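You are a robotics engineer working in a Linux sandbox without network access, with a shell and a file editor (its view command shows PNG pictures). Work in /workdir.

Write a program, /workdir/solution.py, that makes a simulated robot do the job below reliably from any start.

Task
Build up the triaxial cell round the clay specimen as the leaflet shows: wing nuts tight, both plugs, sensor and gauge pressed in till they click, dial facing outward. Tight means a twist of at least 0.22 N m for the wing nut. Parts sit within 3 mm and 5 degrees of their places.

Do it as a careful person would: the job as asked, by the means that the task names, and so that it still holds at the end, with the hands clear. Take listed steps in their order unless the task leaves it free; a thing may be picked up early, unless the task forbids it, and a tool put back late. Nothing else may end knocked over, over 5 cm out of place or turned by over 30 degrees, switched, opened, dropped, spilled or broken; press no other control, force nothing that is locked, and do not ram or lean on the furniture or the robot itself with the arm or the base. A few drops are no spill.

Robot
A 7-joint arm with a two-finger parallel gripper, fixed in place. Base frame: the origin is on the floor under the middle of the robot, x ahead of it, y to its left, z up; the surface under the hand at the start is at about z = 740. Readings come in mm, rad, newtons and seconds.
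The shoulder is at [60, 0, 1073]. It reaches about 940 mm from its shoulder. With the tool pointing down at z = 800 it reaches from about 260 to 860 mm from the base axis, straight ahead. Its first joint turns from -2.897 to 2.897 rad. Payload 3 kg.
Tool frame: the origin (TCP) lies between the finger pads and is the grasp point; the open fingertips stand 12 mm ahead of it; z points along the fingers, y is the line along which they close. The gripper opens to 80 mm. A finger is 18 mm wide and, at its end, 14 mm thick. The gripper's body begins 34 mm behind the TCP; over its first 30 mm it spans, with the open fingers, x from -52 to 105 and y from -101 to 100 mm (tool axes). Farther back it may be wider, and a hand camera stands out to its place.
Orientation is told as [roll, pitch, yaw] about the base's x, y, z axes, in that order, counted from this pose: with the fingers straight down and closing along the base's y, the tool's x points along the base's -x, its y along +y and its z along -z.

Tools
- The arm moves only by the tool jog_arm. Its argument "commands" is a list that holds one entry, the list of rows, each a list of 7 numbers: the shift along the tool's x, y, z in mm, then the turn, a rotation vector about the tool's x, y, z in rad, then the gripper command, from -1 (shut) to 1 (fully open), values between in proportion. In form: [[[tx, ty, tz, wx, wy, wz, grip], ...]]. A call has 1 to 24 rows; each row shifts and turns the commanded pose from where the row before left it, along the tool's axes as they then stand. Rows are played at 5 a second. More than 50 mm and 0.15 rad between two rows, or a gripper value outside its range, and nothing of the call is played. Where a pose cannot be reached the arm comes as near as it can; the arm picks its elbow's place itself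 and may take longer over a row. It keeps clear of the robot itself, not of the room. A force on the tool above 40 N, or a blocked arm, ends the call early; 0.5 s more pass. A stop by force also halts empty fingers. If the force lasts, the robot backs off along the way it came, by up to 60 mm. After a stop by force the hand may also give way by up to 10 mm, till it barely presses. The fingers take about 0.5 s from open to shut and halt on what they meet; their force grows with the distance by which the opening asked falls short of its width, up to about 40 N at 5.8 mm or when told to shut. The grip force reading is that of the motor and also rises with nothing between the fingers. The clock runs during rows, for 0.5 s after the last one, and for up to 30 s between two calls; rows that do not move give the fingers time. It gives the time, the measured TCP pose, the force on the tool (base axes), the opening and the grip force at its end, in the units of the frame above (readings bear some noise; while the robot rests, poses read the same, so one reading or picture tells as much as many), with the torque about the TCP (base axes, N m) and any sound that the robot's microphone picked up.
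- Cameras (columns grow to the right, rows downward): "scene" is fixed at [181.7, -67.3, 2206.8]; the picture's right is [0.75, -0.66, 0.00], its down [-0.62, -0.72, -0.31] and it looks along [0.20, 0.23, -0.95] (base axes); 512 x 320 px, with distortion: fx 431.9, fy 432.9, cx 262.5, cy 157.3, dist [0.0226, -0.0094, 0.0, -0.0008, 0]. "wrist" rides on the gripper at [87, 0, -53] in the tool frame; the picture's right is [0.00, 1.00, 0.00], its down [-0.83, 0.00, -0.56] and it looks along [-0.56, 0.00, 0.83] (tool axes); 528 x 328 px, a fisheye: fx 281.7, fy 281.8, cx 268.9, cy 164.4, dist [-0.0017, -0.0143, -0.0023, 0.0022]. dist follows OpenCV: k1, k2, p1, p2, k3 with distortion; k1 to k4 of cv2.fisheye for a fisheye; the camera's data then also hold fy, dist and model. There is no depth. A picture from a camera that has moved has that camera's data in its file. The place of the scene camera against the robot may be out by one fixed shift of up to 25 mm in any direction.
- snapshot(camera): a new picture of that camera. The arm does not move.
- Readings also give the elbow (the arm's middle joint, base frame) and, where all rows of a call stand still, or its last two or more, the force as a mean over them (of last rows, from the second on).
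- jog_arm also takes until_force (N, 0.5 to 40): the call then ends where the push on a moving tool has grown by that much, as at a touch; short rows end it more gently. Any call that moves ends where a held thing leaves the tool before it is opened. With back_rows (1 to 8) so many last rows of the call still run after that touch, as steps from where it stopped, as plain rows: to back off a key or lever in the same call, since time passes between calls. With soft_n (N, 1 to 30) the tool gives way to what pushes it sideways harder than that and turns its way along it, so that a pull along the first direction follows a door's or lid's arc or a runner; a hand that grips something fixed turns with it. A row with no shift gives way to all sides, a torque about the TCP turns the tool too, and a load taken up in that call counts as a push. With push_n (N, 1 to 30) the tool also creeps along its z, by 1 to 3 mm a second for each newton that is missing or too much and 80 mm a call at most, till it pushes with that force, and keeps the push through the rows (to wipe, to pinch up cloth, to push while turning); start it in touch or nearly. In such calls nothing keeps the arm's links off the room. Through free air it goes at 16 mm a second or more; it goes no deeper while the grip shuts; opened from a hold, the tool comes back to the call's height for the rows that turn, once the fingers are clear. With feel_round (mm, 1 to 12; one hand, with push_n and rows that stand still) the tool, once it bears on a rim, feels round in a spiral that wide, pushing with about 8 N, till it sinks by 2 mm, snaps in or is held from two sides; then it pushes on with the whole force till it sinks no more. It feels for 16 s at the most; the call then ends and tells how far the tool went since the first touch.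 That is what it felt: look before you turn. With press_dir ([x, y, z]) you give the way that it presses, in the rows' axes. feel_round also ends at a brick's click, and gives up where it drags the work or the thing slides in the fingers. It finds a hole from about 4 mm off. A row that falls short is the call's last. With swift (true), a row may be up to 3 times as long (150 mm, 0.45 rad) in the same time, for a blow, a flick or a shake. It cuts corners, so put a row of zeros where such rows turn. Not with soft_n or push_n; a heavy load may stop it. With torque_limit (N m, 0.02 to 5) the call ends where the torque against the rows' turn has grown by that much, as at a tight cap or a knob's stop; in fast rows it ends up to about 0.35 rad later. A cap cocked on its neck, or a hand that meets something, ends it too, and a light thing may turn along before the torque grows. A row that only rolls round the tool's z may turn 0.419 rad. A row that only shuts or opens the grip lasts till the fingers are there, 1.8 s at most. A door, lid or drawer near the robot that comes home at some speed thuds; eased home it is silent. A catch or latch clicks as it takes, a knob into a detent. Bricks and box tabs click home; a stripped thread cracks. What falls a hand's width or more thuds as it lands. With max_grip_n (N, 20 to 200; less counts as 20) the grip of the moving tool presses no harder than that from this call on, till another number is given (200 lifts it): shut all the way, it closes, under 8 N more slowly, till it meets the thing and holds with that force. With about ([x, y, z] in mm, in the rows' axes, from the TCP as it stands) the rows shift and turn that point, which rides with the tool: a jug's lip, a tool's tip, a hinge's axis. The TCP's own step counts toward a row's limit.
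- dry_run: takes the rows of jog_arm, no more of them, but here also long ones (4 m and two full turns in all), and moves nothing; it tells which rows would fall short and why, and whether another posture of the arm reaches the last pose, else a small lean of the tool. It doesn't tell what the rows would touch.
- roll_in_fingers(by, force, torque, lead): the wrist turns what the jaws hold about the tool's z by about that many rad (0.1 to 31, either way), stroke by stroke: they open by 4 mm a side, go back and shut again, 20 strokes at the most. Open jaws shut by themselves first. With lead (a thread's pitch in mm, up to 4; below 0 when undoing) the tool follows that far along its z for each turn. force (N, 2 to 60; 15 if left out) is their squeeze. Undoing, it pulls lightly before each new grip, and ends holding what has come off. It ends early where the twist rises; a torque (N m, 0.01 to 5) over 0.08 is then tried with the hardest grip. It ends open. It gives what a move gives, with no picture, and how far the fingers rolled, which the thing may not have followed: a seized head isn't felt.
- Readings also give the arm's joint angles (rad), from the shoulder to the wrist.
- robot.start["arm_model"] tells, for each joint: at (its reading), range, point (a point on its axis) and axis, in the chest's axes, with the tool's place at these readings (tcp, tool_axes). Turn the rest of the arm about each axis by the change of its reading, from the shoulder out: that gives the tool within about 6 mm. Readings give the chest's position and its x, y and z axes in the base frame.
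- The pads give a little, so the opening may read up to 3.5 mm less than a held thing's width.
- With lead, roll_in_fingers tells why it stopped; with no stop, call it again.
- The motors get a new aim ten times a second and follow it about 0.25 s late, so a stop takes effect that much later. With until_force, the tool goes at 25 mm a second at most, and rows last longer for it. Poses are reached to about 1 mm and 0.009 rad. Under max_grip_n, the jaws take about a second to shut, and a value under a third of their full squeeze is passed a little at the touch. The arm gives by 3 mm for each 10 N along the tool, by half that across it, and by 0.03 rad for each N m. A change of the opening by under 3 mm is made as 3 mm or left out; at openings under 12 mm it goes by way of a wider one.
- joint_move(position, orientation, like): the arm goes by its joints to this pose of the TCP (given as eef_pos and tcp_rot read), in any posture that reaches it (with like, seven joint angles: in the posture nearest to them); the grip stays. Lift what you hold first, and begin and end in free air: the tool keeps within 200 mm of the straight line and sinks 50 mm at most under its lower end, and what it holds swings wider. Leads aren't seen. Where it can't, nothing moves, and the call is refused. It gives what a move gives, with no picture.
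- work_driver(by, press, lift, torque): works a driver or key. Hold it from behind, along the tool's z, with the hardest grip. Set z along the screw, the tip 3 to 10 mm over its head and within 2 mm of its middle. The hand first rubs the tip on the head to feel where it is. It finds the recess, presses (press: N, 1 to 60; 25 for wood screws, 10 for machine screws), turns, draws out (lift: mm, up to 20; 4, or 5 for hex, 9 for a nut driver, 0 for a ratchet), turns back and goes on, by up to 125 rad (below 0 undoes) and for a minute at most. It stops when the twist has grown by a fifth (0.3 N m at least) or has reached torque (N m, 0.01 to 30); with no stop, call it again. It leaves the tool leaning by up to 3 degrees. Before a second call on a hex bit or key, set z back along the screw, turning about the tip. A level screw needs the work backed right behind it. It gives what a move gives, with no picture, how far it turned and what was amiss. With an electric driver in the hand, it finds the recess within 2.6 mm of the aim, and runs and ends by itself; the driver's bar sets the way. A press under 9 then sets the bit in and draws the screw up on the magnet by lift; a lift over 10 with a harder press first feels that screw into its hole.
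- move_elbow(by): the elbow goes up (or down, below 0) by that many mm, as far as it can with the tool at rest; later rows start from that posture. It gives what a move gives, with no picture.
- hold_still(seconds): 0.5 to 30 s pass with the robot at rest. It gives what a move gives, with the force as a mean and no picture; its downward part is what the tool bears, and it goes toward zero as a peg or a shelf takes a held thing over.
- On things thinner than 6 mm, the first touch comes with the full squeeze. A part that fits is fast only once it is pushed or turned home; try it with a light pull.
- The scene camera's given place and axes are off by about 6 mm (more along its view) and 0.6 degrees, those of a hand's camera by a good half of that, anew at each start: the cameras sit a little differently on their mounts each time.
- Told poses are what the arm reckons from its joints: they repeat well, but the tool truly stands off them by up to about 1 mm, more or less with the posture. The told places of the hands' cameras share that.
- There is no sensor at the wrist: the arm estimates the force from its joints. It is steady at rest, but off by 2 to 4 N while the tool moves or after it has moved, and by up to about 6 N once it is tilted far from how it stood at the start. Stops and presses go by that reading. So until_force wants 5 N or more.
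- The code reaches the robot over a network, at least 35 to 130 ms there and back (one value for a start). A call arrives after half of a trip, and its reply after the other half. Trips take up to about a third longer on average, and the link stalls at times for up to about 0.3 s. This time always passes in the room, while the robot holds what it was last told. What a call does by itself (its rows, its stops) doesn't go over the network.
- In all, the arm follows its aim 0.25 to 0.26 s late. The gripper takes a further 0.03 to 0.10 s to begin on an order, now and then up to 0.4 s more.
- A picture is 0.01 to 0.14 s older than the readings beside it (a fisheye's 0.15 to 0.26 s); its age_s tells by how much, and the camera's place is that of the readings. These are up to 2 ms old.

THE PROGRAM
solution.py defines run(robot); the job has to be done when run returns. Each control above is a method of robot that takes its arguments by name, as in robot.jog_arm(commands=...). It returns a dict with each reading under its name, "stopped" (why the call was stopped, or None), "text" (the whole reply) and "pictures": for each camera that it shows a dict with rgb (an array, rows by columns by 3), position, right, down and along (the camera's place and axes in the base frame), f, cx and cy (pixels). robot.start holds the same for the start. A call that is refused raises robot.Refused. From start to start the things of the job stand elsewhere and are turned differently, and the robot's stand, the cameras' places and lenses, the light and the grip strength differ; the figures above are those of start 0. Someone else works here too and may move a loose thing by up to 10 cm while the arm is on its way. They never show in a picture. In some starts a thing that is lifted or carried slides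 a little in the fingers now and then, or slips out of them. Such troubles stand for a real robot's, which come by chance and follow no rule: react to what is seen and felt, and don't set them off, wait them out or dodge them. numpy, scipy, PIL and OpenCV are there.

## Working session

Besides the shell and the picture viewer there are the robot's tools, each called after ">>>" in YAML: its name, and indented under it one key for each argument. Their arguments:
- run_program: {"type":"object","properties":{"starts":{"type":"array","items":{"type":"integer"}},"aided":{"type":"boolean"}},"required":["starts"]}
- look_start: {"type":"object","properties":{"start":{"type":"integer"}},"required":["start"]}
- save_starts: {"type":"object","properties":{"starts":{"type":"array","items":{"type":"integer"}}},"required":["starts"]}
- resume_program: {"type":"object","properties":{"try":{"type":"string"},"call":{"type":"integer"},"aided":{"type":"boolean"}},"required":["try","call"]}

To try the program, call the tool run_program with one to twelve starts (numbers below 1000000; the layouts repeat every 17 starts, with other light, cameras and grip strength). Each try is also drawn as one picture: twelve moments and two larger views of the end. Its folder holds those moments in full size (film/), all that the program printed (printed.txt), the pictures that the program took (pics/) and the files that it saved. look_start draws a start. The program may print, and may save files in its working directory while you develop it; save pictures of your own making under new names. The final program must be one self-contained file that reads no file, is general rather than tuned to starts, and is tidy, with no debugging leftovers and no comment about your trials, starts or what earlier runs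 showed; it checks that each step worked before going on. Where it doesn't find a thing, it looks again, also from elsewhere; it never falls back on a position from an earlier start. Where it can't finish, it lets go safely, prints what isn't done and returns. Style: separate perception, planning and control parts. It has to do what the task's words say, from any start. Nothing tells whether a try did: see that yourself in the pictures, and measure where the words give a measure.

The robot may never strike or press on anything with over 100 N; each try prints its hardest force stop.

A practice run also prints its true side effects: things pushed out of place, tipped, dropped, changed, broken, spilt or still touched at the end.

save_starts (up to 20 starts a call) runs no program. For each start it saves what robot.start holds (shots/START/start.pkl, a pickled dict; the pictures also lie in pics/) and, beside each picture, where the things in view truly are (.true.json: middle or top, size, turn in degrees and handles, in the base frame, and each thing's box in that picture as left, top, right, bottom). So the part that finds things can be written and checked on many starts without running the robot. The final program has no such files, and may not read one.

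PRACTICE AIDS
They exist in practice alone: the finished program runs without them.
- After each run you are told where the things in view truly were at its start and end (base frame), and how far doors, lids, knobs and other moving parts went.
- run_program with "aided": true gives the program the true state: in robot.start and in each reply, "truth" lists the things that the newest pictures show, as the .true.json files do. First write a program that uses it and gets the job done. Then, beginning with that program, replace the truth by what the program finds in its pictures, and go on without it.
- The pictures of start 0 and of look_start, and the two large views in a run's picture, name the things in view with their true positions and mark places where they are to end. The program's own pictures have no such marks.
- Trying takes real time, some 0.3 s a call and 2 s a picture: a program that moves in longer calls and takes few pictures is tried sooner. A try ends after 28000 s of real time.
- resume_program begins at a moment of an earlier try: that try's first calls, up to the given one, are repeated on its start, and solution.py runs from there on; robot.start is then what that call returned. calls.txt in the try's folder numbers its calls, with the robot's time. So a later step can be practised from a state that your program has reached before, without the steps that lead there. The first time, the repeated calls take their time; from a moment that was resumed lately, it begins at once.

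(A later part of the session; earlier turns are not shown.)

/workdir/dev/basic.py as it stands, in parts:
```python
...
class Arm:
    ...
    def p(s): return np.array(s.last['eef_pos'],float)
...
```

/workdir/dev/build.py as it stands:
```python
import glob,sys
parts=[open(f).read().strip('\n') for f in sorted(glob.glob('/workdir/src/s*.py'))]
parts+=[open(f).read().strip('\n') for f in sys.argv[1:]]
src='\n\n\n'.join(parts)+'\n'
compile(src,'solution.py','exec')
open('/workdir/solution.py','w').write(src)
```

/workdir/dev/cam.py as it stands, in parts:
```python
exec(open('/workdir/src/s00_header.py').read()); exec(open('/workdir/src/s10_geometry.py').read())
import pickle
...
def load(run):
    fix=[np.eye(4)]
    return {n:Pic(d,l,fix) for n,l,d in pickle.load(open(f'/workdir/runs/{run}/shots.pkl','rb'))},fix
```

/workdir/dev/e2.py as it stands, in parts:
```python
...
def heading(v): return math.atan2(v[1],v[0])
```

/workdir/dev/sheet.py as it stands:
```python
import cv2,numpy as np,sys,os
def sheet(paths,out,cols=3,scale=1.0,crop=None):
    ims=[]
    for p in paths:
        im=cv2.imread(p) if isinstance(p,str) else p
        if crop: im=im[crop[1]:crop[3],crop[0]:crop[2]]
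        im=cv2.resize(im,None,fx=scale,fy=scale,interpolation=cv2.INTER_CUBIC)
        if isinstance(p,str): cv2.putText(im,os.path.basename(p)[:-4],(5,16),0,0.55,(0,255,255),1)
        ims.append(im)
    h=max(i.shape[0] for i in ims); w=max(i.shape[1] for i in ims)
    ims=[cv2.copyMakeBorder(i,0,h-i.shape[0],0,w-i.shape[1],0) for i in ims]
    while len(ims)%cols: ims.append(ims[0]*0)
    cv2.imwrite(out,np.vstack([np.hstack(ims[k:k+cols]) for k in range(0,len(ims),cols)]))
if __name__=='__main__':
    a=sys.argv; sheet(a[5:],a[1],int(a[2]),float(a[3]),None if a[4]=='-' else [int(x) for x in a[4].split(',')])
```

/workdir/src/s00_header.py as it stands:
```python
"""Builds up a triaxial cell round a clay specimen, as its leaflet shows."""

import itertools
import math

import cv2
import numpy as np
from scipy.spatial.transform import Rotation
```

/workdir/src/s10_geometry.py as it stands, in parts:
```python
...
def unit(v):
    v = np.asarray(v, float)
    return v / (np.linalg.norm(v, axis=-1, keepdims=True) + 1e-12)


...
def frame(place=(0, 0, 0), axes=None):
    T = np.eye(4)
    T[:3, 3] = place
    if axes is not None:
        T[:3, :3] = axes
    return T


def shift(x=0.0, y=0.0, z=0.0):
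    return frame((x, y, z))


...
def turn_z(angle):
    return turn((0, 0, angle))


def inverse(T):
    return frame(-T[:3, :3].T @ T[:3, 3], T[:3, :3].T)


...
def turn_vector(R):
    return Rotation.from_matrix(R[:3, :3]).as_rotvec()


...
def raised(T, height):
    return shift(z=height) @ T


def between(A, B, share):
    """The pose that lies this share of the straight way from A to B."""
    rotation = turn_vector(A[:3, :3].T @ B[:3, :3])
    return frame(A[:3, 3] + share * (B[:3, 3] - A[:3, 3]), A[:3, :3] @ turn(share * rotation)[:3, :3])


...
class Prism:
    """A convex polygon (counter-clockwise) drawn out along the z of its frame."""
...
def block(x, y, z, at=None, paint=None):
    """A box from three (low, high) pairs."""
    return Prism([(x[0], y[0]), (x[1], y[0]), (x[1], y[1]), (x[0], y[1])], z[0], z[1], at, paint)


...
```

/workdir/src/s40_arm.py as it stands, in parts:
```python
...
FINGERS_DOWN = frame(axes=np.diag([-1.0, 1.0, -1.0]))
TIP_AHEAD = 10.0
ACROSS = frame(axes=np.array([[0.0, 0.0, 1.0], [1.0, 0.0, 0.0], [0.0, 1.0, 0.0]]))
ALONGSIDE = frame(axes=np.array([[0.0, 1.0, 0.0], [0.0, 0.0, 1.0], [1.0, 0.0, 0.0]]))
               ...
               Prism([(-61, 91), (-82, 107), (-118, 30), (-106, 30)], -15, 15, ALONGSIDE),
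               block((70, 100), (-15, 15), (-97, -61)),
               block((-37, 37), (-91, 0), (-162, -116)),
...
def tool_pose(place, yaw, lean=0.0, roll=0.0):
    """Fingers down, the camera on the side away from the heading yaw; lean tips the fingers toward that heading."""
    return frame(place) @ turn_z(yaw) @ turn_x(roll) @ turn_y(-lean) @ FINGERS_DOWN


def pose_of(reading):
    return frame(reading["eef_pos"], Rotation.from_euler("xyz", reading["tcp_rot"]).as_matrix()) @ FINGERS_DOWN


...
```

```bash
cd /workdir && cat $(ls -d runs/* | tail -1)/printed.txt | cut -c1-200
```

```text
jm [ 620.1  -30.5 1049.8] [2. 2. 0.] [ 0.187  0.061 -0.244  2.051  0.019  1.033 -0.07 ]

joint angles: [0.187, 0.061, -0.244, 2.051, 0.019, 1.033, -0.07]
elbow: [161.1, -1.1, 1382.9]
chest position: [0.0, 0.0, 1072.7]
chest axes: [[1.0, -0.0001, 0.0], [0.0001, 1.0, 0.0], [0.0, 0.0, 1.0]]
dn [620.3 -30.  890.2] [2. 2. 0.] [ 0.159  0.309 -0.213  2.178  0.106  0.667 -0.127]
rep [620. -30. 890.] [2. 2. 0.] [ 0.157  0.309 -0.211  2.18   0.106  0.665 -0.127]
rep [620.5 -30.  890. ] [2. 2. 0.] [ 0.155  0.311 -0.209  2.178  0.105  0.665 -0.127]
rep [620.6 -30.  890.2] [2. 2. 0.] [ 0.154  0.311 -0.208  2.178  0.105  0.665 -0.127]
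rep [619.8 -29.5 890. ] [2. 2. 0.] [ 0.154  0.309 -0.206  2.18   0.103  0.663 -0.126]
rep [620.5 -29.7 889.9] [2. 2. 0.] [ 0.152  0.309 -0.204  2.178  0.103  0.665 -0.126]
rep [620.2 -29.9 890. ] [2. 2. 0.] [ 0.15   0.309 -0.202  2.178  0.103  0.665 -0.126]
one call [620.  -29.8 889.7] [2. 2. 1.] [ 0.148  0.309 -0.201  2.178  0.101  0.663 -0.126]
one call [619.8 -29.9 889.9] [2. 2. 1.] [ 0.147  0.309 -0.201  2.178  0.101  0.663 -0.124]
one call [619.8 -29.9 889.8] [2. 2. 1.] [ 0.147  0.309 -0.199  2.18   0.099  0.663 -0.124]
one call [619.7 -29.9 890. ] [2. 2. 1.] [ 0.145  0.309 -0.197  2.18   0.099  0.663 -0.124]
hold [619.8 -29.9 890.3] [2. 2. 1.] [ 0.145  0.307 -0.199  2.18   0.099  0.663 -0.124]
hold [619.7 -29.9 890.3] [2. 2. 1.] [ 0.145  0.307 -0.199  2.18   0.099  0.663 -0.124]
hold [619.8 -29.9 890.3] [2. 2. 1.] [ 0.145  0.307 -0.199  2.18   0.099  0.663 -0.124]
zero [619.8 -29.9 890.3] [2. 2. 1.] [ 0.145  0.307 -0.199  2.18   0.099  0.663 -0.124]
zero [619.8 -29.9 890.3] [2. 2. 1.] [ 0.145  0.307 -0.199  2.18   0.099  0.663 -0.124]
zero [619.8 -29.9 890.3] [2. 2. 1.] [ 0.145  0.307 -0.199  2.18   0.099  0.663 -0.124]
dn1 [620.1 -30.  889.1] [2. 2. 1.] [ 0.145  0.311 -0.197  2.18   0.099  0.661 -0.124]
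dn1 [620.  -29.8 888.1] [2. 2. 1.] [ 0.145  0.312 -0.197  2.18   0.101  0.66  -0.124]
dn1 [620.  -29.8 886.9] [2. 2. 1.] [ 0.143  0.314 -0.197  2.18   0.101  0.656 -0.126]
dn1 [620.  -29.8 886. ] [2. 2. 1.] [ 0.143  0.316 -0.197  2.18   0.101  0.654 -0.126]
dn1 [619.9 -29.9 884.8] [2. 2. 1.] [ 0.143  0.318 -0.195  2.18   0.103  0.653 -0.126]
dn1 [619.9 -29.9 883.9] [2. 2. 1.] [ 0.143  0.319 -0.195  2.18   0.103  0.651 -0.126]
dn1 [619.9 -29.8 883. ] [2. 2. 1.] [ 0.143  0.323 -0.195  2.182  0.105  0.648 -0.127]
dn1 [620.  -29.9 881.9] [2. 2. 1.] [ 0.143  0.325 -0.195  2.182  0.105  0.646 -0.127]
dn1 [619.9 -30.  881.1] [2. 2. 1.] [ 0.141  0.326 -0.194  2.182  0.105  0.644 -0.127]
dn1 [620.  -30.  879.7] [2. 2. 1.] [ 0.141  0.328 -0.194  2.182  0.106  0.641 -0.129]
y.2 [620.  -30.  879.8] [2. 2. 1.] [ 0.141  0.328 -0.194  2.182  0.106  0.641 -0.129]
y.2 [620.  -29.9 879.7] [2. 2. 1.] [ 0.141  0.328 -0.194  2.182  0.106  0.641 -0.129]
y.2 [620.  -30.  879.7] [2. 2. 1.] [ 0.141  0.328 -0.194  2.182  0.106  0.641 -0.129]
y.2 [620.7 -29.1 879.9] [2. 2. 0.] [ 0.143  0.33  -0.194  2.178  0.106  0.642 -0.127]
y.2 [620.6 -29.1 879.8] [2. 2. 1.] [ 0.143  0.33  -0.194  2.18   0.106  0.642 -0.127]
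y.2 [619.5 -28.5 879.8] [2. 2. 1.] [ 0.143  0.328 -0.194  2.183  0.106  0.641 -0.126]
y.2 [619.6 -28.6 879.8] [2. 2. 1.] [ 0.143  0.328 -0.194  2.182  0.106  0.641 -0.126]
y.2 [619.6 -28.6 879.8] [2. 2. 1.] [ 0.143  0.328 -0.194  2.182  0.106  0.641 -0.126]
y.2 [619.6 -28.6 879.8] [2. 2. 1.] [ 0.143  0.328 -0.194  2.182  0.106  0.641 -0.126]
y.2 [619.6 -28.6 879.8] [2. 2. 1.] [ 0.143  0.328 -0.194  2.182  0.106  0.641 -0.126]
rz2 [619.6 -28.6 879.8] [2. 2. 1.] [ 0.143  0.328 -0.194  2.182  0.106  0.641 -0.126]
rz2 [619.6 -28.6 879.8] [2. 2. 1.] [ 0.143  0.328 -0.194  2.182  0.106  0.641 -0.126]
rz2 [620.  -28.2 879.9] [ 2.  2. -9.] [ 0.145  0.328 -0.194  2.18   0.106  0.642 -0.117]
rz2 [620.  -28.2 880. ] [ 2.  2. -7.] [ 0.145  0.328 -0.194  2.18   0.106  0.642 -0.117]
rz2 [620.  -28.2 880. ] [ 2.  2. -7.] [ 0.145  0.328 -0.194  2.18   0.106  0.642 -0.117]
rz2 [620.  -28.2 880. ] [ 2.  2. -7.] [ 0.145  0.328 -0.194  2.18   0.106  0.642 -0.117]
rz2 [620.  -28.2 880. ] [  2.   2. -16.] [ 0.147  0.328 -0.195  2.18   0.106  0.642 -0.108]
rz2 [620.  -28.2 880. ] [  2.   2. -16.] [ 0.147  0.328 -0.195  2.18   0.106  0.642 -0.108]
rz2 [620.  -28.2 880. ] [  2.   2. -16.] [ 0.147  0.328 -0.195  2.18   0.106  0.642 -0.108]
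rz2 [620.  -28.2 880. ] [  2.   2. -16.] [ 0.147  0.328 -0.195  2.18   0.106  0.642 -0.108]
ry2 [620.  -28.2 880. ] [  2.   2. -16.] [ 0.147  0.328 -0.195  2.18   0.106  0.642 -0.108]
ry2 [620.  -28.2 880. ] [  2.   2. -16.] [ 0.147  0.328 -0.195  2.18   0.106  0.642 -0.108]
ry2 [620.  -28.2 880. ] [  2.   2. -16.] [ 0.147  0.328 -0.195  2.18   0.106  0.642 -0.108]
ry2 [620.  -28.2 880. ] [  2.   2. -16.] [ 0.147  0.328 -0.195  2.18   0.106  0.642 -0.108]
ry2 [620.5 -27.9 879.9] [  0.  14. -16.] [ 0.147  0.333 -0.197  2.171  0.105  0.66  -0.106]
ry2 [620.4 -27.9 880. ] [  0.  14. -16.] [ 0.147  0.333 -0.197  2.171  0.105  0.66  -0.106]
jm [619.8 -29.9 890.1] [2. 2. 2.] [ 0.143  0.307 -0.197  2.18   0.098  0.665 -0.124]
jm [619.9 -29.9 890. ] [2. 2. 2.] [ 0.143  0.307 -0.197  2.18   0.098  0.665 -0.122]
jm [619.9 -29.9 890. ] [2. 2. 2.] [ 0.143  0.307 -0.197  2.18   0.098  0.665 -0.122]
jm [619.9 -29.9 890.1] [2. 2. 2.] [ 0.143  0.307 -0.197  2.18   0.098  0.665 -0.122]
{'stopped': None, 'text': 'every row is in reach', 'every row is in reach': '', 'pictures': {}}
```

```bash
cd /workdir
sed -i 's/^TIP_AHEAD = 10.0/TIP_AHEAD = 12.2/' src/s40_arm.py
cat > src/s60_control.py <<'EOF'
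# ============================================================================
# Control: moving the hand and working the fingers
# ============================================================================

class Trouble(Exception):
    """A step did not go as meant."""


class Arm:
    """Turns wishes about the tool's pose into calls on the robot, and keeps the last reading."""

    def __init__(self, robot):
        self.robot, self.reading = robot, robot.start
        self.opening, self.heard = 80.0, ""

    @property
    def pose(self):
        return pose_of(self.reading)

    @property
    def joints(self):
        return np.array(self.reading["joint angles"])

    @property
    def width(self):
        return self.reading["width"]

    def call(self, name, **arguments):
        self.reading = getattr(self.robot, name)(**arguments)
        self.heard += self.reading["text"]
        return self.reading

    def jog(self, steps, **options):
        """Plays relative steps, each a frame in the tool's axes. Tells whether something stopped them."""
        rows = [[*map(float, step[:3, 3]), *map(float, turn_vector(step)), self.opening / 40 - 1] for step in steps]
        for first in range(0, len(rows), 24):
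            reading = self.call("jog_arm", commands=[rows[first:first + 24]], **options)
            if reading["stopped"] or "out of reach" in reading["text"]:
                return True
        return False

    def follow(self, goals, pace=45.0, **options):
        """Goes through the poses in straight lines, gently at both ends. Tells whether something stopped it."""
        corners = [self.pose] + list(goals)
        lengths = [max(distance, 330 * angle, 1e-3) for distance, angle in map(gap, corners, corners[1:])]
        marks = np.cumsum([0] + lengths)
        done, stride, poses = 0.0, min(pace, 8.0), corners[:1]
        while done < marks[-1] - 1e-6:
            left = marks[-1] - done
            stride = min(pace, 1.6 * stride, max(2.2, 0.55 * left))
            done = marks[-1] if left < min(stride + 1.3, 1.5 * stride) else done + stride
            k = min(len(lengths), int(np.searchsorted(marks, done - 1e-9))) - 1
            poses.append(between(corners[k], corners[k + 1], (done - marks[k]) / lengths[k]))
        return self.jog([inverse(a) @ b for a, b in zip(poses, poses[1:])], **options)

    def move(self, *goals, pace=45.0):
        """A move through free air, which must arrive."""
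        stopped = self.follow(goals, pace)
        distance, angle = gap(self.pose, goals[-1])
        if stopped or distance > 8 or angle > 0.05:
            raise Trouble("the arm did not arrive")

    def feel(self, goal, force=5.0, pace=3.0):
        """Goes toward the goal till the tool meets something. Tells whether it did."""
        return self.follow([goal], pace, until_force=force)

    def rest(self, seconds=0.5):
        return self.call("hold_still", seconds=seconds)

    def set_fingers(self, opening, force=200.0):
        self.opening = float(np.clip(opening, 0, 80))
        self.jog([np.eye(4)] * 3, max_grip_n=force)
        return self.width
EOF
cat > dev/e4.py <<'EOF'
import pickle
def show(tag,a):
    r=a.reading
    print(tag,np.round(r['eef_pos'],1),np.round(np.array(r['tcp_rot'])*1000),'F',r['force'],'M',r['moment'],'w',r['width'],r['gripper_force'],(r['stopped'] or '')[:60],[l for l in r['text'].split('\n') if not l.startswith(('time_s','eef','tcp_','force','moment','width','gripper_f','joint','elbow','chest','mean f','stopped in'))])
def snap(a,name):
    a.rest(); p=a.robot.snapshot(camera='wrist')['pictures']['wrist']
    cv2.imwrite(name+'.png',p['rgb'][:,:,::-1]); pickle.dump((a.reading,p),open(name+'.pkl','wb'))
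def at(p,z,yaw): return tool_pose((p[0],p[1],z),yaw)
def over(a,T,h):
    P=a.pose; a.move(frame((P[0,3],P[1,3],h),P[:3,:3])); a.move(frame((T[0,3],T[1,3],h),T[:3,:3]))
def run(robot):
    a=Arm(robot); P,fix=pickle.load(open('/workdir/dev/poses0.pkl','rb'))
    B=P['base']; byaw=heading(B[:3,0])+math.pi/2; c=B[:3,3]
    def carry(name,z,yaw,pre,grip,zgoal,h=1000,post=None,force=200,feel=True):
        T=at(P[name][:3,3],z,yaw); over(a,T,1050); a.set_fingers(pre); a.move(raised(T,12)); a.feel(T); show(name+' at',a)
        a.set_fingers(grip,force); show(name+' grip',a); off=(inverse(a.pose)@P[name])[:3,3]; print('off',off.round(2))
        a.move(raised(a.pose,30),pace=10); snap(a,name+'_held'); show(name+' held',a)
        G=at(c,zgoal,byaw)@shift(-off[0]); over(a,G,h); a.move(raised(G,25),pace=25); a.move(raised(G,10)); snap(a,name+'_over'); show(name+' over',a)
        a.feel(raised(G,-8) if feel else G,pace=2); show(name+' touch',a); print('  foot at',round(a.pose[2,3]-off[2]-740,2),'miss',(a.pose[:2,3]-G[:2,3]).round(2))
        a.set_fingers(post or pre); show(name+' free',a); a.move(raised(a.pose,40),pace=10); snap(a,name+'_free')
    carry('ring',766,-0.52,50,70,788,feel=False)
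    carry('disc1',757.3+13.2,1.0,55,0,740+50+13.2)
    carry('specimen',816-12,0.3,55,0,740+56.4+64,h=1020,force=20)
    carry('disc2',757.3+13.2,1.0,55,0,740+132.4+13.2)
    carry('cap',755,0.8,55,0,740+138.8+15)
    P['ball']=shift(513.2,168,747)
    carry('ball',753.5,0.3,30,0,740+158.8+10.5,feel=False,force=20)
    carry('wall',885-3,0.8,50,80,740+27.5+142,h=1100)
    over(a,a.pose,1050); snap(a,'end')
EOF
python3 dev/build.py dev/e4.py
```

```text
(no output)
```

>>> run_program:
  starts: [0]

```text
start 0: the program ran to its end; ended at 228 s after 144 calls; force stops 0; side effects: none; picture: runs/010_start0/film.png
truly, at the start (base frame, mm): cell base middle [525.0, 409.0, 837.0], turned -48.0 degrees; red sealing ring middle [258.0, 420.0, 759.0], turned -30.0 degrees; porous disc middle [128.0, 454.0, 760.0], turned -30.0 degrees; clay specimen middle [702.0, 251.0, 778.0], turned 102.0 degrees; porous disc middle [163.0, 516.0, 760.0], turned -30.0 degrees; brass loading cap middle [358.0, 318.0, 750.0], turned -173.0 degrees; clear cell wall middle [420.0, 577.0, 812.0], turned -26.0 degrees; blue cell head middle [232.0, 705.0, 763.0], turned -21.0 degrees; loading ram middle [298.0, 259.0, 778.0], turned 156.0 degrees; wing nut middle [481.0, 99.0, 749.0], turned 35.0 degrees; wing nut middle [878.0, 74.0, 749.0], turned -13.0 degrees; wing nut middle [758.0, -42.0, 749.0], turned 4.0 degrees; wing nut middle [801.0, 122.0, 749.0], turned -176.0 degrees; yellow vent plug middle [362.0, 158.0, 748.0], turned -82.0 degrees; blue pressure sensor middle [579.0, 265.0, 751.0], turned -142.0 degrees; pressure gauge middle [453.0, 249.0, 751.0], turned 98.0 degrees
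truly, at the end (base frame, mm): cell base middle [525.0, 409.0, 837.0], turned -48.0 degrees; red sealing ring middle [544.0, 426.0, 764.0], turned 42.0 degrees; porous disc middle [544.0, 426.0, 793.0], turned -45.0 degrees; clay specimen middle [545.0, 427.0, 835.0], turned 127.0 degrees; porous disc middle [545.0, 426.0, 876.0], turned -44.0 degrees; brass loading cap middle [545.0, 426.0, 890.0], turned -176.0 degrees; steel ball middle [545.0, 427.0, 903.0], turned -62.0 degrees; clear cell wall middle [544.0, 426.0, 839.0], turned -30.0 degrees; blue cell head middle [232.0, 705.0, 763.0], turned -21.0 degrees; loading ram middle [298.0, 259.0, 778.0], turned 156.0 degrees; wing nut middle [481.0, 99.0, 749.0], turned 35.0 degrees; wing nut middle [878.0, 74.0, 749.0], turned -13.0 degrees; wing nut middle [758.0, -42.0, 749.0], turned 4.0 degrees; wing nut middle [801.0, 122.0, 749.0], turned -176.0 degrees; yellow vent plug middle [362.0, 158.0, 748.0], turned -82.0 degrees; blue pressure sensor middle [579.0, 265.0, 751.0], turned -142.0 degrees
745.] F [0.6, 0.3, 0.0] M [-0.06, -0.03, 0.08] w 36.4 39.8 stopped in row 8: the force on the tool changed by as much a []
  foot at 133.0 miss [ 0.51 -0.47]
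disc2 free [543.6 425.2 885.7] [ -2.   2. 745.] F [0.3, 0.1, -1.5] M [0.04, 0.01, -0.05] w 55.4 0.0  []
cap at [358.2 317.  764.2] [ -1.   2. 799.] F [-0.1, 0.1, 1.1] M [-0.14, -0.04, 0.03] w 55.4 0.0 stopped in row 3: the force on the tool changed by as much a []
cap grip [358.2 316.8 764.1] [ -2.   4. 799.] F [0.0, -0.5, 0.1] M [0.02, -0.08, -0.03] w 36.7 39.8  []
off [-0.51  0.81 24.1 ]
cap held [357.7 316.9 794.2] [ -2.   4. 799.] F [1.7, -0.6, -3.4] M [0.11, 0.09, -0.03] w 36.7 40.2  []
cap over [543.7 425.6 904.1] [ -2.   0. 743.] F [0.4, -1.0, -2.0] M [-0.03, 0.06, 0.02] w 36.7 40.3  []
cap touch [544.1 426.  904. ] [ -2.   0. 743.] F [-0.1, 0.5, -1.6] M [-0.04, 0.01, 0.03] w 36.7 39.4 stopped in row 3: the force on the tool changed by as much a []
  foot at 139.9 miss [0.26 0.31]
cap free [544.1 426.  904. ] [ -2.   0. 743.] F [0.0, 0.5, -1.4] M [-0.04, -0.01, 0.03] w 54.7 0.1  []
ball at [513.  167.9 753.9] [ -2.  -2. 295.] F [-0.6, 0.6, -0.5] M [-0.08, -0.2, -0.09] w 29.6 0.1  []
ball grip [513.1 167.9 753.8] [ -2.  -2. 295.] F [-0.5, 0.6, -0.2] M [-0.09, -0.19, -0.09] w 12.6 20.0  []
off [-0.11  0.08  6.8 ]
ball held [512.8 167.8 784.1] [ -2.  -2. 295.] F [0.2, 0.4, -0.5] M [-0.01, 0.03, 0.06] w 12.6 20.1  []
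ball over [544.1 426.1 918.9] [  4.   2. 742.] F [0.5, -1.0, 0.0] M [-0.03, 0.02, 0.03] w 12.6 20.1  []
ball touch [544.3 425.9 911.6] [ -3.  -2. 742.] F [0.5, -0.9, 2.8] M [0.04, 0.12, 0.12] w 12.6 20.1  []
  foot at 164.8 miss [ 0.17 -0.06]
ball free [544.6 425.9 911.6] [ -4.  -2. 733.] F [0.1, -0.3, 3.9] M [-0.04, 0.03, -0.01] w 29.6 0.1  []
wall at [419.6 577.2 881.9] [  0.  -3. 796.] F [0.0, 0.2, 0.8] M [-0.13, -0.1, -0.04] w 49.6 0.1  []
wall grip [419.9 577.2 881.9] [  0.  -4. 798.] F [-0.4, -0.5, -0.4] M [-0.06, -0.01, -0.02] w 66.3 0.1  []
off [ 2.000e-01 -1.100e-01  1.419e+02]
wall held [420.  577.1 911.3] [  0.  -4. 798.] F [0.9, -0.1, -4.7] M [-0.06, 0.0, 0.02] w 66.3 0.1  []
wall over [544.6 426.3 919.2] [  4.   2. 738.] F [0.5, -0.5, -3.0] M [-0.08, -0.13, 0.1] w 66.3 0.0  []
wall touch [544.2 425.9 909.2] [  0.  -3. 738.] F [-0.5, -0.1, 0.6] M [-0.04, -0.01, 0.15] w 66.3 0.1 stopped in row 9: the force on the tool changed by as much a []
  foot at 27.3 miss [-0.15 -0.27]
wall free [544.2 425.9 909.2] [  0.  -4. 747.] F [0.9, 0.1, 1.9] M [-0.11, 0.2, 0.09] w 50.3 0.0  []
```

```bash
cd /workdir && R=$(ls -d runs/* | tail -1); cat $R/printed.txt | cut -c1-220; tail -3 $R/calls.txt; python3 dev/sheet.py dev/a.png 3 1.0 - $R/{disc1,specimen,cap,ball,wall}_{held,over,free}.png
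```

```text
ring at [258.2 420.4 766.2] [   0.    4. -520.] F [0.3, -0.4, -0.5] M [0.06, 0.09, 0.02] w 50.0 0.0  []
ring grip [258.3 420.4 766.3] [   0.    4. -520.] F [0.5, -0.2, -0.5] M [0.03, 0.11, 0.01] w 64.3 0.0  []
off [ 0.   -0.43  9.3 ]
ring held [258.  419.8 796.3] [   0.    4. -520.] F [1.2, -0.6, -0.5] M [0.0, 0.1, -0.1] w 64.3 0.0  []
ring over [544.7 426.2 798.7] [ -3.  -4. 741.] F [1.7, 1.4, 0.3] M [-0.13, 0.21, 0.05] w 64.3 0.1  []
ring touch [543.6 425.4 788.1] [ -3.  -2. 741.] F [0.2, 0.2, -0.8] M [-0.06, 0.11, 0.01] w 64.3 0.1  []
  foot at 38.8 miss [-0.61 -0.63]
ring free [543.7 425.4 787.9] [ -5.   5. 741.] F [-0.2, -0.4, 0.4] M [-0.02, -0.05, 0.01] w 50.3 0.1  []
disc1 at [127.4 454.  770.2] [   0.   -2. 1002.] F [0.8, -0.2, -0.5] M [-0.06, 0.04, 0.09] w 55.1 0.0  []
disc1 grip [127.4 454.  770.3] [   0.   -2. 1002.] F [0.7, -0.2, -0.5] M [-0.07, 0.03, 0.09] w 36.0 39.7  []
off [ 0.55 -0.15 13.  ]
disc1 held [127.3 454.  800.3] [   0.   -2. 1002.] F [1.0, 0.5, -0.9] M [-0.08, 0.05, 0.1] w 36.0 39.7  []
disc1 over [544.5 426.2 812.9] [ -2.   2. 740.] F [0.5, -0.1, -0.3] M [-0.1, -0.01, 0.06] w 36.0 39.7  []
disc1 touch [544.1 426.4 803.4] [  7.   2. 740.] F [1.3, 0.7, 1.0] M [-0.13, 0.09, 0.06] w 36.0 40.0 stopped in row 7: the force on the tool changed by as much a []
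  foot at 50.4 miss [-0.51 -0.  ]
disc1 free [544.1 426.3 803.4] [  7.   2. 740.] F [1.2, 1.1, 0.8] M [-0.14, 0.08, 0.06] w 55.1 0.2  []
specimen at [701.8 250.4 804.1] [  4.   3. 300.] F [0.4, -0.3, -0.1] M [-0.07, 0.05, 0.09] w 55.1 0.0  []
specimen grip [701.8 250.7 804.1] [  2.   3. 300.] F [-0.1, 0.3, 1.7] M [-0.13, 0.02, 0.12] w 37.7 19.4  []
off [3.00e-02 3.50e-01 6.41e+01]
specimen held [701.  251.1 833.8] [  4.   3. 302.] F [-0.4, -0.6, -2.5] M [0.1, -0.04, -0.06] w 37.7 19.7  []
specimen over [543.8 426.3 870.2] [  2.  -1. 736.] F [2.2, -0.8, -2.0] M [0.06, 0.27, 0.04] w 37.7 20.0  []
specimen touch [544.9 426.3 861.2] [  2.  -1. 736.] F [-0.2, -0.2, -0.7] M [-0.05, -0.07, 0.04] w 37.7 19.7 stopped in row 7: the force on the tool changed by as much a []
  foot at 57.1 miss [0.67 0.25]
specimen free [544.9 426.3 861.2] [  2.  -1. 736.] F [-0.1, -0.5, -0.2] M [-0.01, -0.07, 0.04] w 54.7 0.1  []
disc2 at [162.5 515.4 770.3] [  -2.   -4. 1000.] F [1.8, 0.3, 0.2] M [-0.07, 0.1, 0.05] w 54.7 0.0  []
disc2 grip [162.5 515.3 770.2] [  -2.   -4. 1000.] F [1.8, 0.2, 0.2] M [-0.07, 0.1, 0.05] w 36.4 40.1  []
off [-0.83 -0.13 12.9 ]
disc2 held [163.  515.  800.3] [   0.    3. 1000.] F [1.1, 0.6, -0.3] M [-0.05, 0.17, -0.07] w 36.4 39.6  []
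disc2 over [543.7 425.2 895.6] [ -2.   2. 736.] F [0.1, 0.2, -0.8] M [0.05, -0.06, 0.08] w 36.4 40.3  []
disc2 touch [544.1 425.  885.9] [ -2.   2. 745.] F [0.6, 0.3, 0.0] M [-0.06, -0.03, 0.08] w 36.4 39.8 stopped in row 8: the force on the tool changed by as much a []
  foot at 133.0 miss [ 0.51 -0.47]
disc2 free [543.6 425.2 885.7] [ -2.   2. 745.] F [0.3, 0.1, -1.5] M [0.04, 0.01, -0.05] w 55.4 0.0  []
cap at [358.2 317.  764.2] [ -1.   2. 799.] F [-0.1, 0.1, 1.1] M [-0.14, -0.04, 0.03] w 55.4 0.0 stopped in row 3: the force on the tool changed by as much a []
cap grip [358.2 316.8 764.1] [ -2.   4. 799.] F [0.0, -0.5, 0.1] M [0.02, -0.08, -0.03] w 36.7 39.8  []
off [-0.51  0.81 24.1 ]
cap held [357.7 316.9 794.2] [ -2.   4. 799.] F [1.7, -0.6, -3.4] M [0.11, 0.09, -0.03] w 36.7 40.2  []
cap over [543.7 425.6 904.1] [ -2.   0. 743.] F [0.4, -1.0, -2.0] M [-0.03, 0.06, 0.02] w 36.7 40.3  []
cap touch [544.1 426.  904. ] [ -2.   0. 743.] F [-0.1, 0.5, -1.6] M [-0.04, 0.01, 0.03] w 36.7 39.4 stopped in row 3: the force on the tool changed by as much a []
  foot at 139.9 miss [0.26 0.31]
cap free [544.1 426.  904. ] [ -2.   0. 743.] F [0.0, 0.5, -1.4] M [-0.04, -0.01, 0.03] w 54.7 0.1  []
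ball at [513.  167.9 753.9] [ -2.  -2. 295.] F [-0.6, 0.6, -0.5] M [-0.08, -0.2, -0.09] w 29.6 0.1  []
ball grip [513.1 167.9 753.8] [ -2.  -2. 295.] F [-0.5, 0.6, -0.2] M [-0.09, -0.19, -0.09] w 12.6 20.0  []
off [-0.11  0.08  6.8 ]
ball held [512.8 167.8 784.1] [ -2.  -2. 295.] F [0.2, 0.4, -0.5] M [-0.01, 0.03, 0.06] w 12.6 20.1  []
ball over [544.1 426.1 918.9] [  4.   2. 742.] F [0.5, -1.0, 0.0] M [-0.03, 0.02, 0.03] w 12.6 20.1  []
ball touch [544.3 425.9 911.6] [ -3.  -2. 742.] F [0.5, -0.9, 2.8] M [0.04, 0.12, 0.12] w 12.6 20.1  []
  foot at 164.8 miss [ 0.17 -0.06]
ball free [544.6 425.9 911.6] [ -4.  -2. 733.] F [0.1, -0.3, 3.9] M [-0.04, 0.03, -0.01] w 29.6 0.1  []
wall at [419.6 577.2 881.9] [  0.  -3. 796.] F [0.0, 0.2, 0.8] M [-0.13, -0.1, -0.04] w 49.6 0.1  []
wall grip [419.9 577.2 881.9] [  0.  -4. 798.] F [-0.4, -0.5, -0.4] M [-0.06, -0.01, -0.02] w 66.3 0.1  []
off [ 2.000e-01 -1.100e-01  1.419e+02]
wall held [420.  577.1 911.3] [  0.  -4. 798.] F [0.9, -0.1, -4.7] M [-0.06, 0.0, 0.02] w 66.3 0.1  []
wall over [544.6 426.3 919.2] [  4.   2. 738.] F [0.5, -0.5, -3.0] M [-0.08, -0.13, 0.1] w 66.3 0.0  []
wall touch [544.2 425.9 909.2] [  0.  -3. 738.] F [-0.5, -0.1, 0.6] M [-0.04, -0.01, 0.15] w 66.3 0.1 stopped in row 9: the force on the tool changed by as much a []
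  foot at 27.3 miss [-0.15 -0.27]
wall free [544.2 425.9 909.2] [  0.  -4. 747.] F [0.9, 0.1, 1.9] M [-0.11, 0.2, 0.09] w 50.3 0.0  []
142 226.7 s jog_arm
143 227.7 s hold_still
144 227.8 s snapshot
```

View /workdir/dev/a.png

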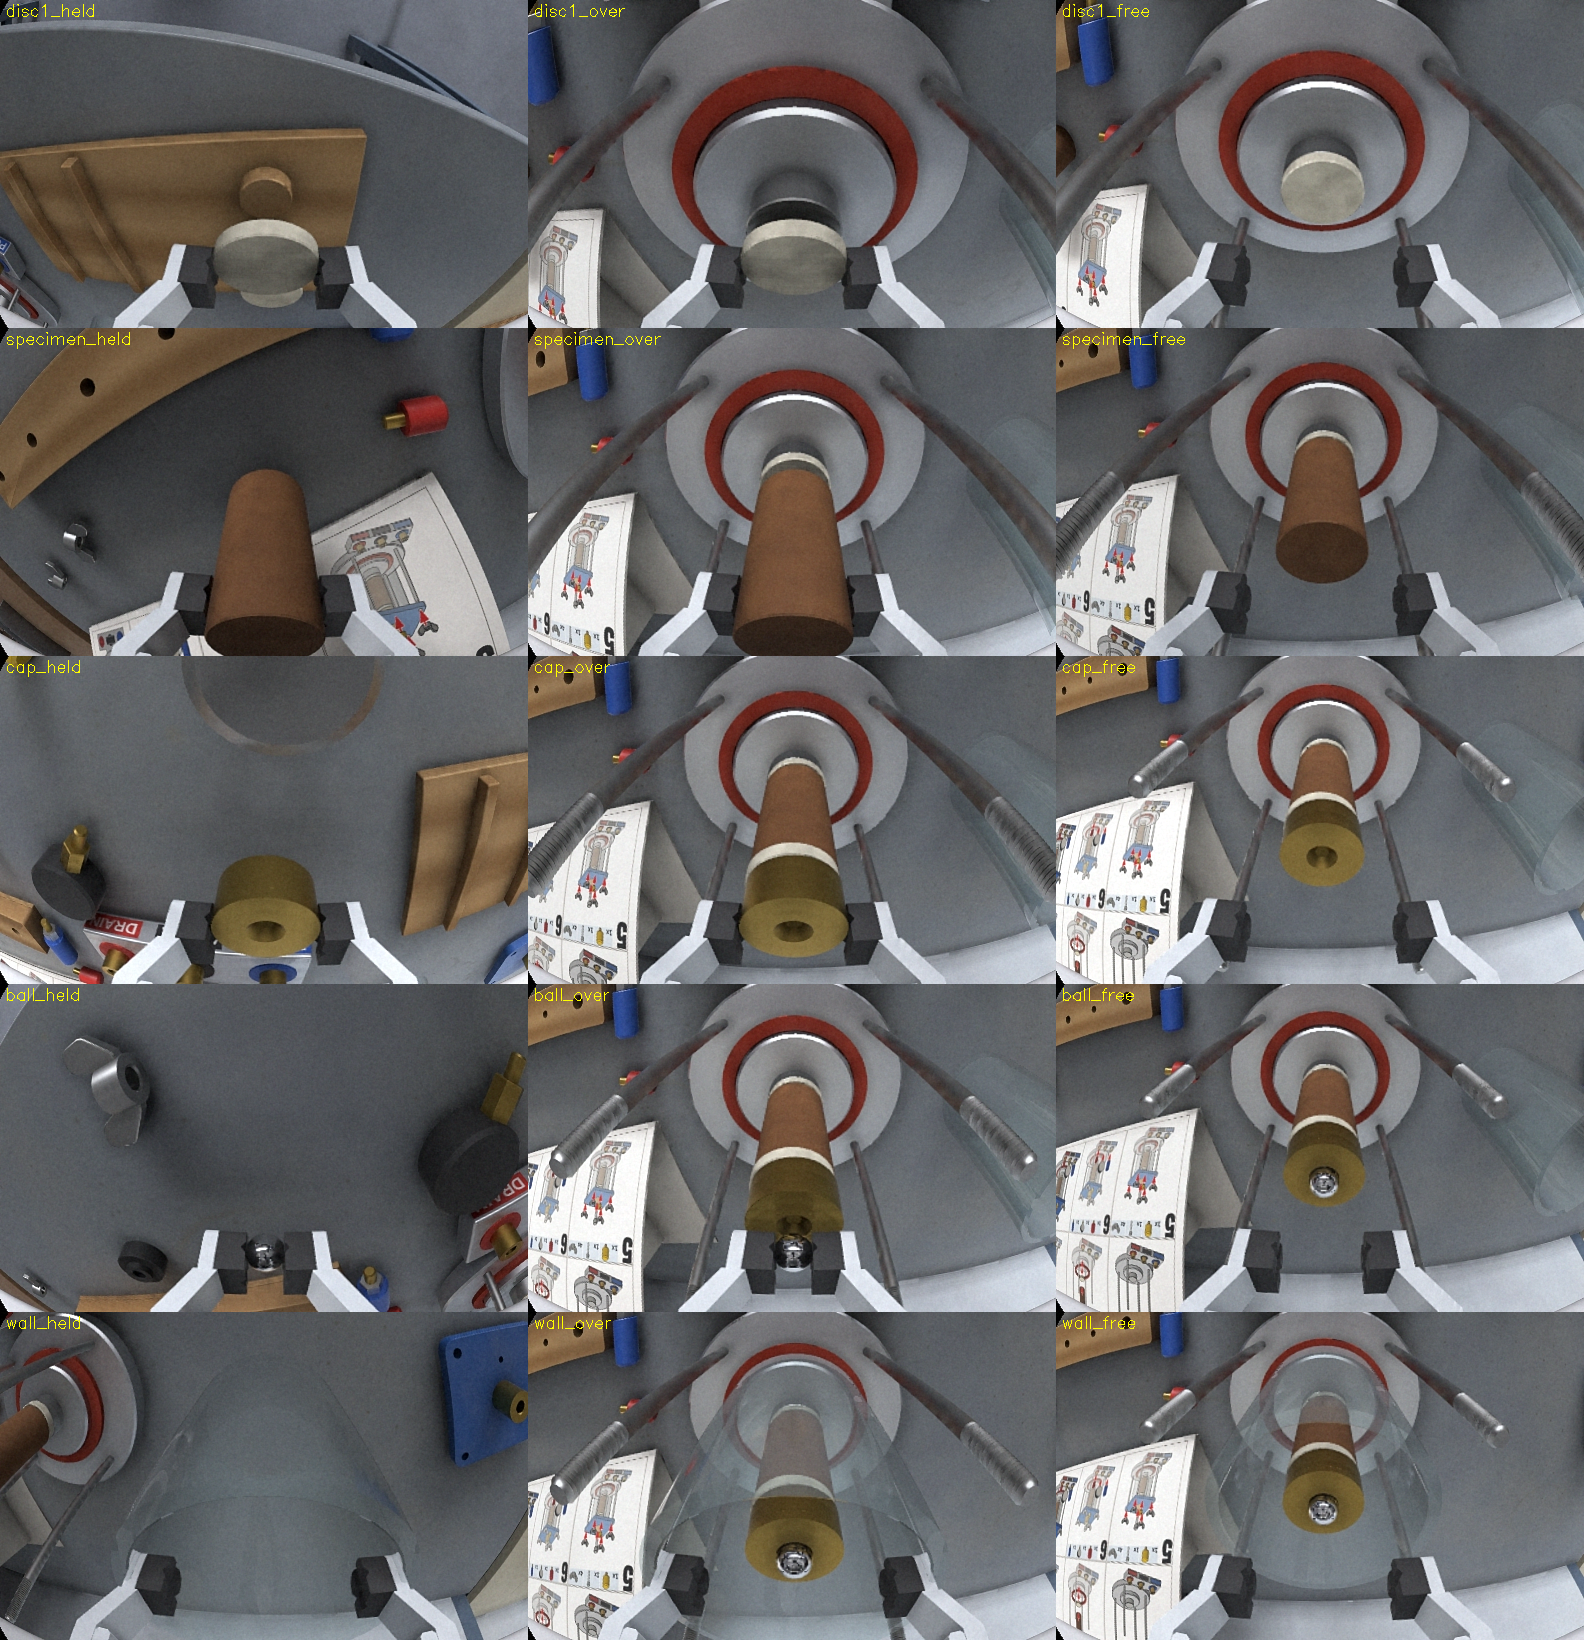

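```bash
cd /workdir
python3 - <<'EOF'
import re
p='/workdir/src/s60_control.py'; s=open(p).read()
s=s.replace('''        self.opening, self.heard = 80.0, ""
''','''        self.aim, self.opening, self.heard = self.pose, 80.0, ""
''')
s=s.replace('''        for first in range(0, len(rows), 24):
            reading = self.call("jog_arm", commands=[rows[first:first + 24]], **options)
            if reading["stopped"] or "out of reach" in reading["text"]:
                return True
        return False
''','''        stopped = False
        for first in range(0, len(rows), 24):
            reading = self.call("jog_arm", commands=[rows[first:first + 24]], **options)
            stopped = bool(reading["stopped"]) or "out of reach" in reading["text"]
            if stopped:
                break
        self._track(functools.reduce(np.matmul, steps, self.aim), stopped)
        return stopped

    def _track(self, end, stopped):
        """Reckons where the commanded pose lies now. The readings scatter about it, so they only draw it along."""
        measured = self.pose
        if stopped:
            way = unit(end[:3, 3] - self.aim[:3, 3])
            end = frame(self.aim[:3, 3] + way * (way @ (measured[:3, 3] - self.aim[:3, 3])), end[:3, :3])
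        distance, angle = gap(end, measured)
        self.aim = frame(between(end, measured, 1.0 if distance > 1.5 else 0.2)[:3, 3],
                         between(end, measured, 1.0 if angle > 0.012 else 0.1)[:3, :3])
''')
s=s.replace("corners = [self.pose] + list(goals)","corners = [self.aim] + list(goals)")
s=s.replace('''            stride = min(pace, 1.6 * stride, max(2.2, 0.55 * left))
            done = marks[-1] if left < min(stride + 1.3, 1.5 * stride) else done + stride
''','''            stride = min(pace, 1.6 * stride, max(6.0, 0.6 * left))
            done = min(marks[-1], done + stride)
''')
open(p,'w').write(s)
p='/workdir/src/s00_header.py'; s=open(p).read()
s=s.replace("import itertools","import functools\nimport itertools"); open(p,'w').write(s)
p='/workdir/src/s40_arm.py'; s=open(p).read()
s=s.replace("block((70, 100), (-15, 15), (-97, -61)),","Prism([(-50, 97), (-76, 114), (-97, 91), (-97, 70), (-63, 72)], -16, 16, ALONGSIDE),"); open(p,'w').write(s)
EOF
sed -n '1,/^def run/p' dev/e4.py | sed '$d' > dev/x.py
cat > dev/e5.py <<'EOF'
def run(robot):
    a=Arm(robot); P,fix=pickle.load(open('/workdir/dev/poses0.pkl','rb'))
    B=P['base']; H=P['head']; c=B[:3,3]
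    T=at(H[:3,3],740+33,heading(H[:3,0])+math.pi/2); over(a,T,1050); a.set_fingers(50); a.move(raised(T,12)); a.feel(T); show('at',a)
    a.set_fingers(0); show('grip',a); hold=inverse(a.pose)@H; print(hold[:3,3]); hold[1,3]=0
    a.move(raised(a.aim,30),pace=10); snap(a,'held'); show('held',a)
    G=B@shift(z=166)@inverse(hold); over(a,G,1050); a.move(raised(G,25),pace=25); snap(a,'over'); show('over',a)
    for dx,dy,dw in ((0,0,0),(0.8,0,0),(1.5,0,0),(2.2,0,0),(0,0,0.015),(0,0,0.03)):
        S=G@shift(dx,dy)@turn_z(dw); a.move(raised(S,25)); a.feel(raised(S,-4),force=10,pace=2); show(f'{dx} {dy} {dw}',a); print('   ',(inverse(G)@a.pose)[:3,3].round(2), turn_vector(inverse(G)@a.pose).round(4))
        snap(a,f'h{dx}_{dw}')
        a.move(raised(a.aim,25))
    S=G@shift(2.5,1); a.move(raised(S,25)); a.feel(raised(S,-4),force=5,pace=2); show('rim',a)
    a.jog([np.eye(4)]*3,push_n=12,feel_round=4); show('felt',a); print('   ',(inverse(G)@a.pose)[:3,3].round(2), turn_vector(inverse(G)@a.pose).round(4))
    a.feel(raised(a.aim,-15),force=10,pace=2); show('down',a); print('   ',(inverse(G)@a.pose)[:3,3].round(2))
    a.set_fingers(50); a.move(raised(a.aim,60)); snap(a,'free')
EOF
python3 dev/build.py dev/x.py dev/e5.py
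```

```text
(no output)
```

>>> resume_program:
  try: "010_start0"
  call: 143

```text
start 0: the program crashed; ended at 269 s after 29 calls; force stops 0; side effects: cell head is still touched; picture: runs/011_start0/film.png
truly, at the start (base frame, mm): cell base middle [525.0, 409.0, 837.0], turned -48.0 degrees; red sealing ring middle [258.0, 420.0, 759.0], turned -30.0 degrees; porous disc middle [128.0, 454.0, 760.0], turned -30.0 degrees; clay specimen middle [702.0, 251.0, 778.0], turned 102.0 degrees; porous disc middle [163.0, 516.0, 760.0], turned -30.0 degrees; brass loading cap middle [358.0, 318.0, 750.0], turned -173.0 degrees; clear cell wall middle [420.0, 577.0, 812.0], turned -26.0 degrees; blue cell head middle [232.0, 705.0, 763.0], turned -21.0 degrees; loading ram middle [298.0, 259.0, 778.0], turned 156.0 degrees; wing nut middle [481.0, 99.0, 749.0], turned 35.0 degrees; wing nut middle [878.0, 74.0, 749.0], turned -13.0 degrees; wing nut middle [758.0, -42.0, 749.0], turned 4.0 degrees; wing nut middle [801.0, 122.0, 749.0], turned -176.0 degrees; yellow vent plug middle [362.0, 158.0, 748.0], turned -82.0 degrees; blue pressure sensor middle [579.0, 265.0, 751.0], turned -142.0 degrees; pressure gauge middle [453.0, 249.0, 751.0], turned 98.0 degrees
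truly, at the end (base frame, mm): cell base middle [525.0, 409.0, 837.0], turned -48.0 degrees; red sealing ring middle [544.0, 426.0, 764.0], turned 42.0 degrees; clear cell wall middle [544.0, 426.0, 839.0], turned -30.0 degrees; blue cell head middle [544.0, 425.0, 929.0], turned -48.0 degrees; wing nut middle [481.0, 99.0, 749.0], turned 35.0 degrees; wing nut middle [878.0, 74.0, 749.0], turned -13.0 degrees; wing nut middle [758.0, -42.0, 749.0], turned 4.0 degrees; wing nut middle [801.0, 122.0, 749.0], turned -176.0 degrees; yellow vent plug middle [362.0, 158.0, 748.0], turned -82.0 degrees; blue pressure sensor middle [579.0, 265.0, 751.0], turned -142.0 degrees; pressure gauge middle [453.0, 249.0, 751.0], turned 98.0 degrees; red blanking plug middle [637.0, 314.0, 750.0], turned -58.0 degrees; drilled parts block middle [670.0, 144.0, 752.0], turned -49.0 degrees; ball holder middle [599.0, 111.0, 748.0], turned -45.0 degrees; leaflet middle [889.0, 296.0, 873.0], turned -38.0 degrees; ribbed parts board middle [210.0, 447.0, 748.0], turned -30.0 degrees
at [231.8 704.6 772.4] [-3.000e+00  1.000e+00  1.201e+03] F [1.9, 0.1, -0.9] M [-0.09, 0.14, 0.12] w 50.0 0.0  []
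grip [231.8 704.5 772.4] [-3.000e+00  1.000e+00  1.201e+03] F [1.8, 0.3, -1.0] M [-0.26, 0.15, 0.08] w 32.0 39.9  []
[-0.87974558  0.11534585 32.39893621]
held [232.3 704.5 802.3] [-3.000e+00  1.000e+00  1.201e+03] F [1.1, -0.5, -6.7] M [0.05, 0.13, -0.1] w 32.0 40.0  []
over [543.4 425.1 963.7] [ -4.   4. 735.] F [1.4, -0.1, -7.5] M [-0.09, 0.18, 0.11] w 32.0 40.3  []
0 0 0 [543.4 425.7 938.5] [ -1.   1. 736.] F [1.6, 0.6, -5.5] M [-0.12, 0.13, 0.02] w 32.0 39.3 stopped in row 15: the force on the tool changed by as much  []
    [-0.02  0.2  -0.1 ] [-0.002  -0.     -0.0008]
0.8 0 0 [542.9 424.9 938.4] [ -2.   2. 737.] F [0.4, -0.7, -5.3] M [0.17, 0.11, -0.01] w 32.0 39.8 stopped in row 15: the force on the tool changed by as much  []
    [ 0.88 -0.06  0.  ] [-0.001   0.001  -0.0018]
1.5 0 0 [543.3 424.4 938.5] [ -2.   3. 735.] F [0.9, 1.2, -4.8] M [-0.09, 0.08, 0.06] w 32.0 40.3 stopped in row 14: the force on the tool changed by as much  []
    [ 0.92 -0.7  -0.1 ] [-0.001   0.002   0.0002]
Traceback (most recent call last):
  File "solution.py", line 723, in run
    a.move(raised(a.aim,25))
    ~~~~~~^^^^^^^^^^^^^^^^^^
  File "solution.py", line 683, in move
    stopped = self.follow(goals, pace)
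  File "solution.py", line 679, in follow
    return self.jog([inverse(a) @ b for a, b in zip(poses, poses[1:])], **options)
           ~~~~~~~~^^^^^^^^^^^^^^^^^^^^^^^^^^^^^^^^^^^^^^^^^^^^^^^^^^^^^^^^^^^^^^^
  File "solution.py", line 650, in jog
    reading = self.call("jog_arm", commands=[rows[first:first + 24]], **options)
  File "solution.py", line 641, in call
    self.reading = getattr(self.robot, name)(**arguments)
                   ~~~~~~~~~~~~~~~~~~~~~~~~~^^^^^^^^^^^^^
Refused: -1766.9257586610038 is not a number from -1500 to 1500
```

```bash
cd /workdir && R=$(ls -d runs/* | tail -1); echo $R; cat $R/printed.txt | cut -c1-420; tail -1 $R/calls.txt; python3 dev/sheet.py dev/a.png 3 1.0 - $R/{held,over,h0_0,h1.5_0,h0_0.03,free}.png
```

```text
runs/011_start0
at [231.8 704.6 772.4] [-3.000e+00  1.000e+00  1.201e+03] F [1.9, 0.1, -0.9] M [-0.09, 0.14, 0.12] w 50.0 0.0  []
grip [231.8 704.5 772.4] [-3.000e+00  1.000e+00  1.201e+03] F [1.8, 0.3, -1.0] M [-0.26, 0.15, 0.08] w 32.0 39.9  []
[-0.87974558  0.11534585 32.39893621]
held [232.3 704.5 802.3] [-3.000e+00  1.000e+00  1.201e+03] F [1.1, -0.5, -6.7] M [0.05, 0.13, -0.1] w 32.0 40.0  []
over [543.4 425.1 963.7] [ -4.   4. 735.] F [1.4, -0.1, -7.5] M [-0.09, 0.18, 0.11] w 32.0 40.3  []
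0 0 0 [543.4 425.7 938.5] [ -1.   1. 736.] F [1.6, 0.6, -5.5] M [-0.12, 0.13, 0.02] w 32.0 39.3 stopped in row 15: the force on the tool changed by as much  []
    [-0.02  0.2  -0.1 ] [-0.002  -0.     -0.0008]
0.8 0 0 [542.9 424.9 938.4] [ -2.   2. 737.] F [0.4, -0.7, -5.3] M [0.17, 0.11, -0.01] w 32.0 39.8 stopped in row 15: the force on the tool changed by as much  []
    [ 0.88 -0.06  0.  ] [-0.001   0.001  -0.0018]
1.5 0 0 [543.3 424.4 938.5] [ -2.   3. 735.] F [0.9, 1.2, -4.8] M [-0.09, 0.08, 0.06] w 32.0 40.3 stopped in row 14: the force on the tool changed by as much  []
    [ 0.92 -0.7  -0.1 ] [-0.001   0.002   0.0002]
Traceback (most recent call last):
  File "solution.py", line 723, in run
    a.move(raised(a.aim,25))
    ~~~~~~^^^^^^^^^^^^^^^^^^
  File "solution.py", line 683, in move
    stopped = self.follow(goals, pace)
  File "solution.py", line 679, in follow
    return self.jog([inverse(a) @ b for a, b in zip(poses, poses[1:])], **options)
           ~~~~~~~~^^^^^^^^^^^^^^^^^^^^^^^^^^^^^^^^^^^^^^^^^^^^^^^^^^^^^^^^^^^^^^^
  File "solution.py", line 650, in jog
    reading = self.call("jog_arm", commands=[rows[first:first + 24]], **options)
  File "solution.py", line 641, in call
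    self.reading = getattr(self.robot, name)(**arguments)
                   ~~~~~~~~~~~~~~~~~~~~~~~~~^^^^^^^^^^^^^
Refused: -1766.9257586610038 is not a number from -1500 to 1500
171 268.6 s snapshot[ WARN:0@0.023] global loadsave.cpp:275 findDecoder imread_('runs/011_start0/h0_0.03.png'): can't open/read file: check file path/integrity
Traceback (most recent call last):
  File "/workdir/dev/sheet.py", line 15, in <module>
    a=sys.argv; sheet(a[5:],a[1],int(a[2]),float(a[3]),None if a[4]=='-' else [int(x) for x in a[4].split(',')])
                ~~~~~^^^^^^^^^^^^^^^^^^^^^^^^^^^^^^^^^^^^^^^^^^^^^^^^^^^^^^^^^^^^^^^^^^^^^^^^^^^^^^^^^^^^^^^^^^^
  File "/workdir/dev/sheet.py", line 7, in sheet
    im=cv2.resize(im,None,fx=scale,fy=scale,interpolation=cv2.INTER_CUBIC)
cv2.error: OpenCV(4.12.0) /io/opencv/modules/imgproc/src/resize.cpp:4208: error: (-215:Assertion failed) !ssize.empty() in function 'resize'
```

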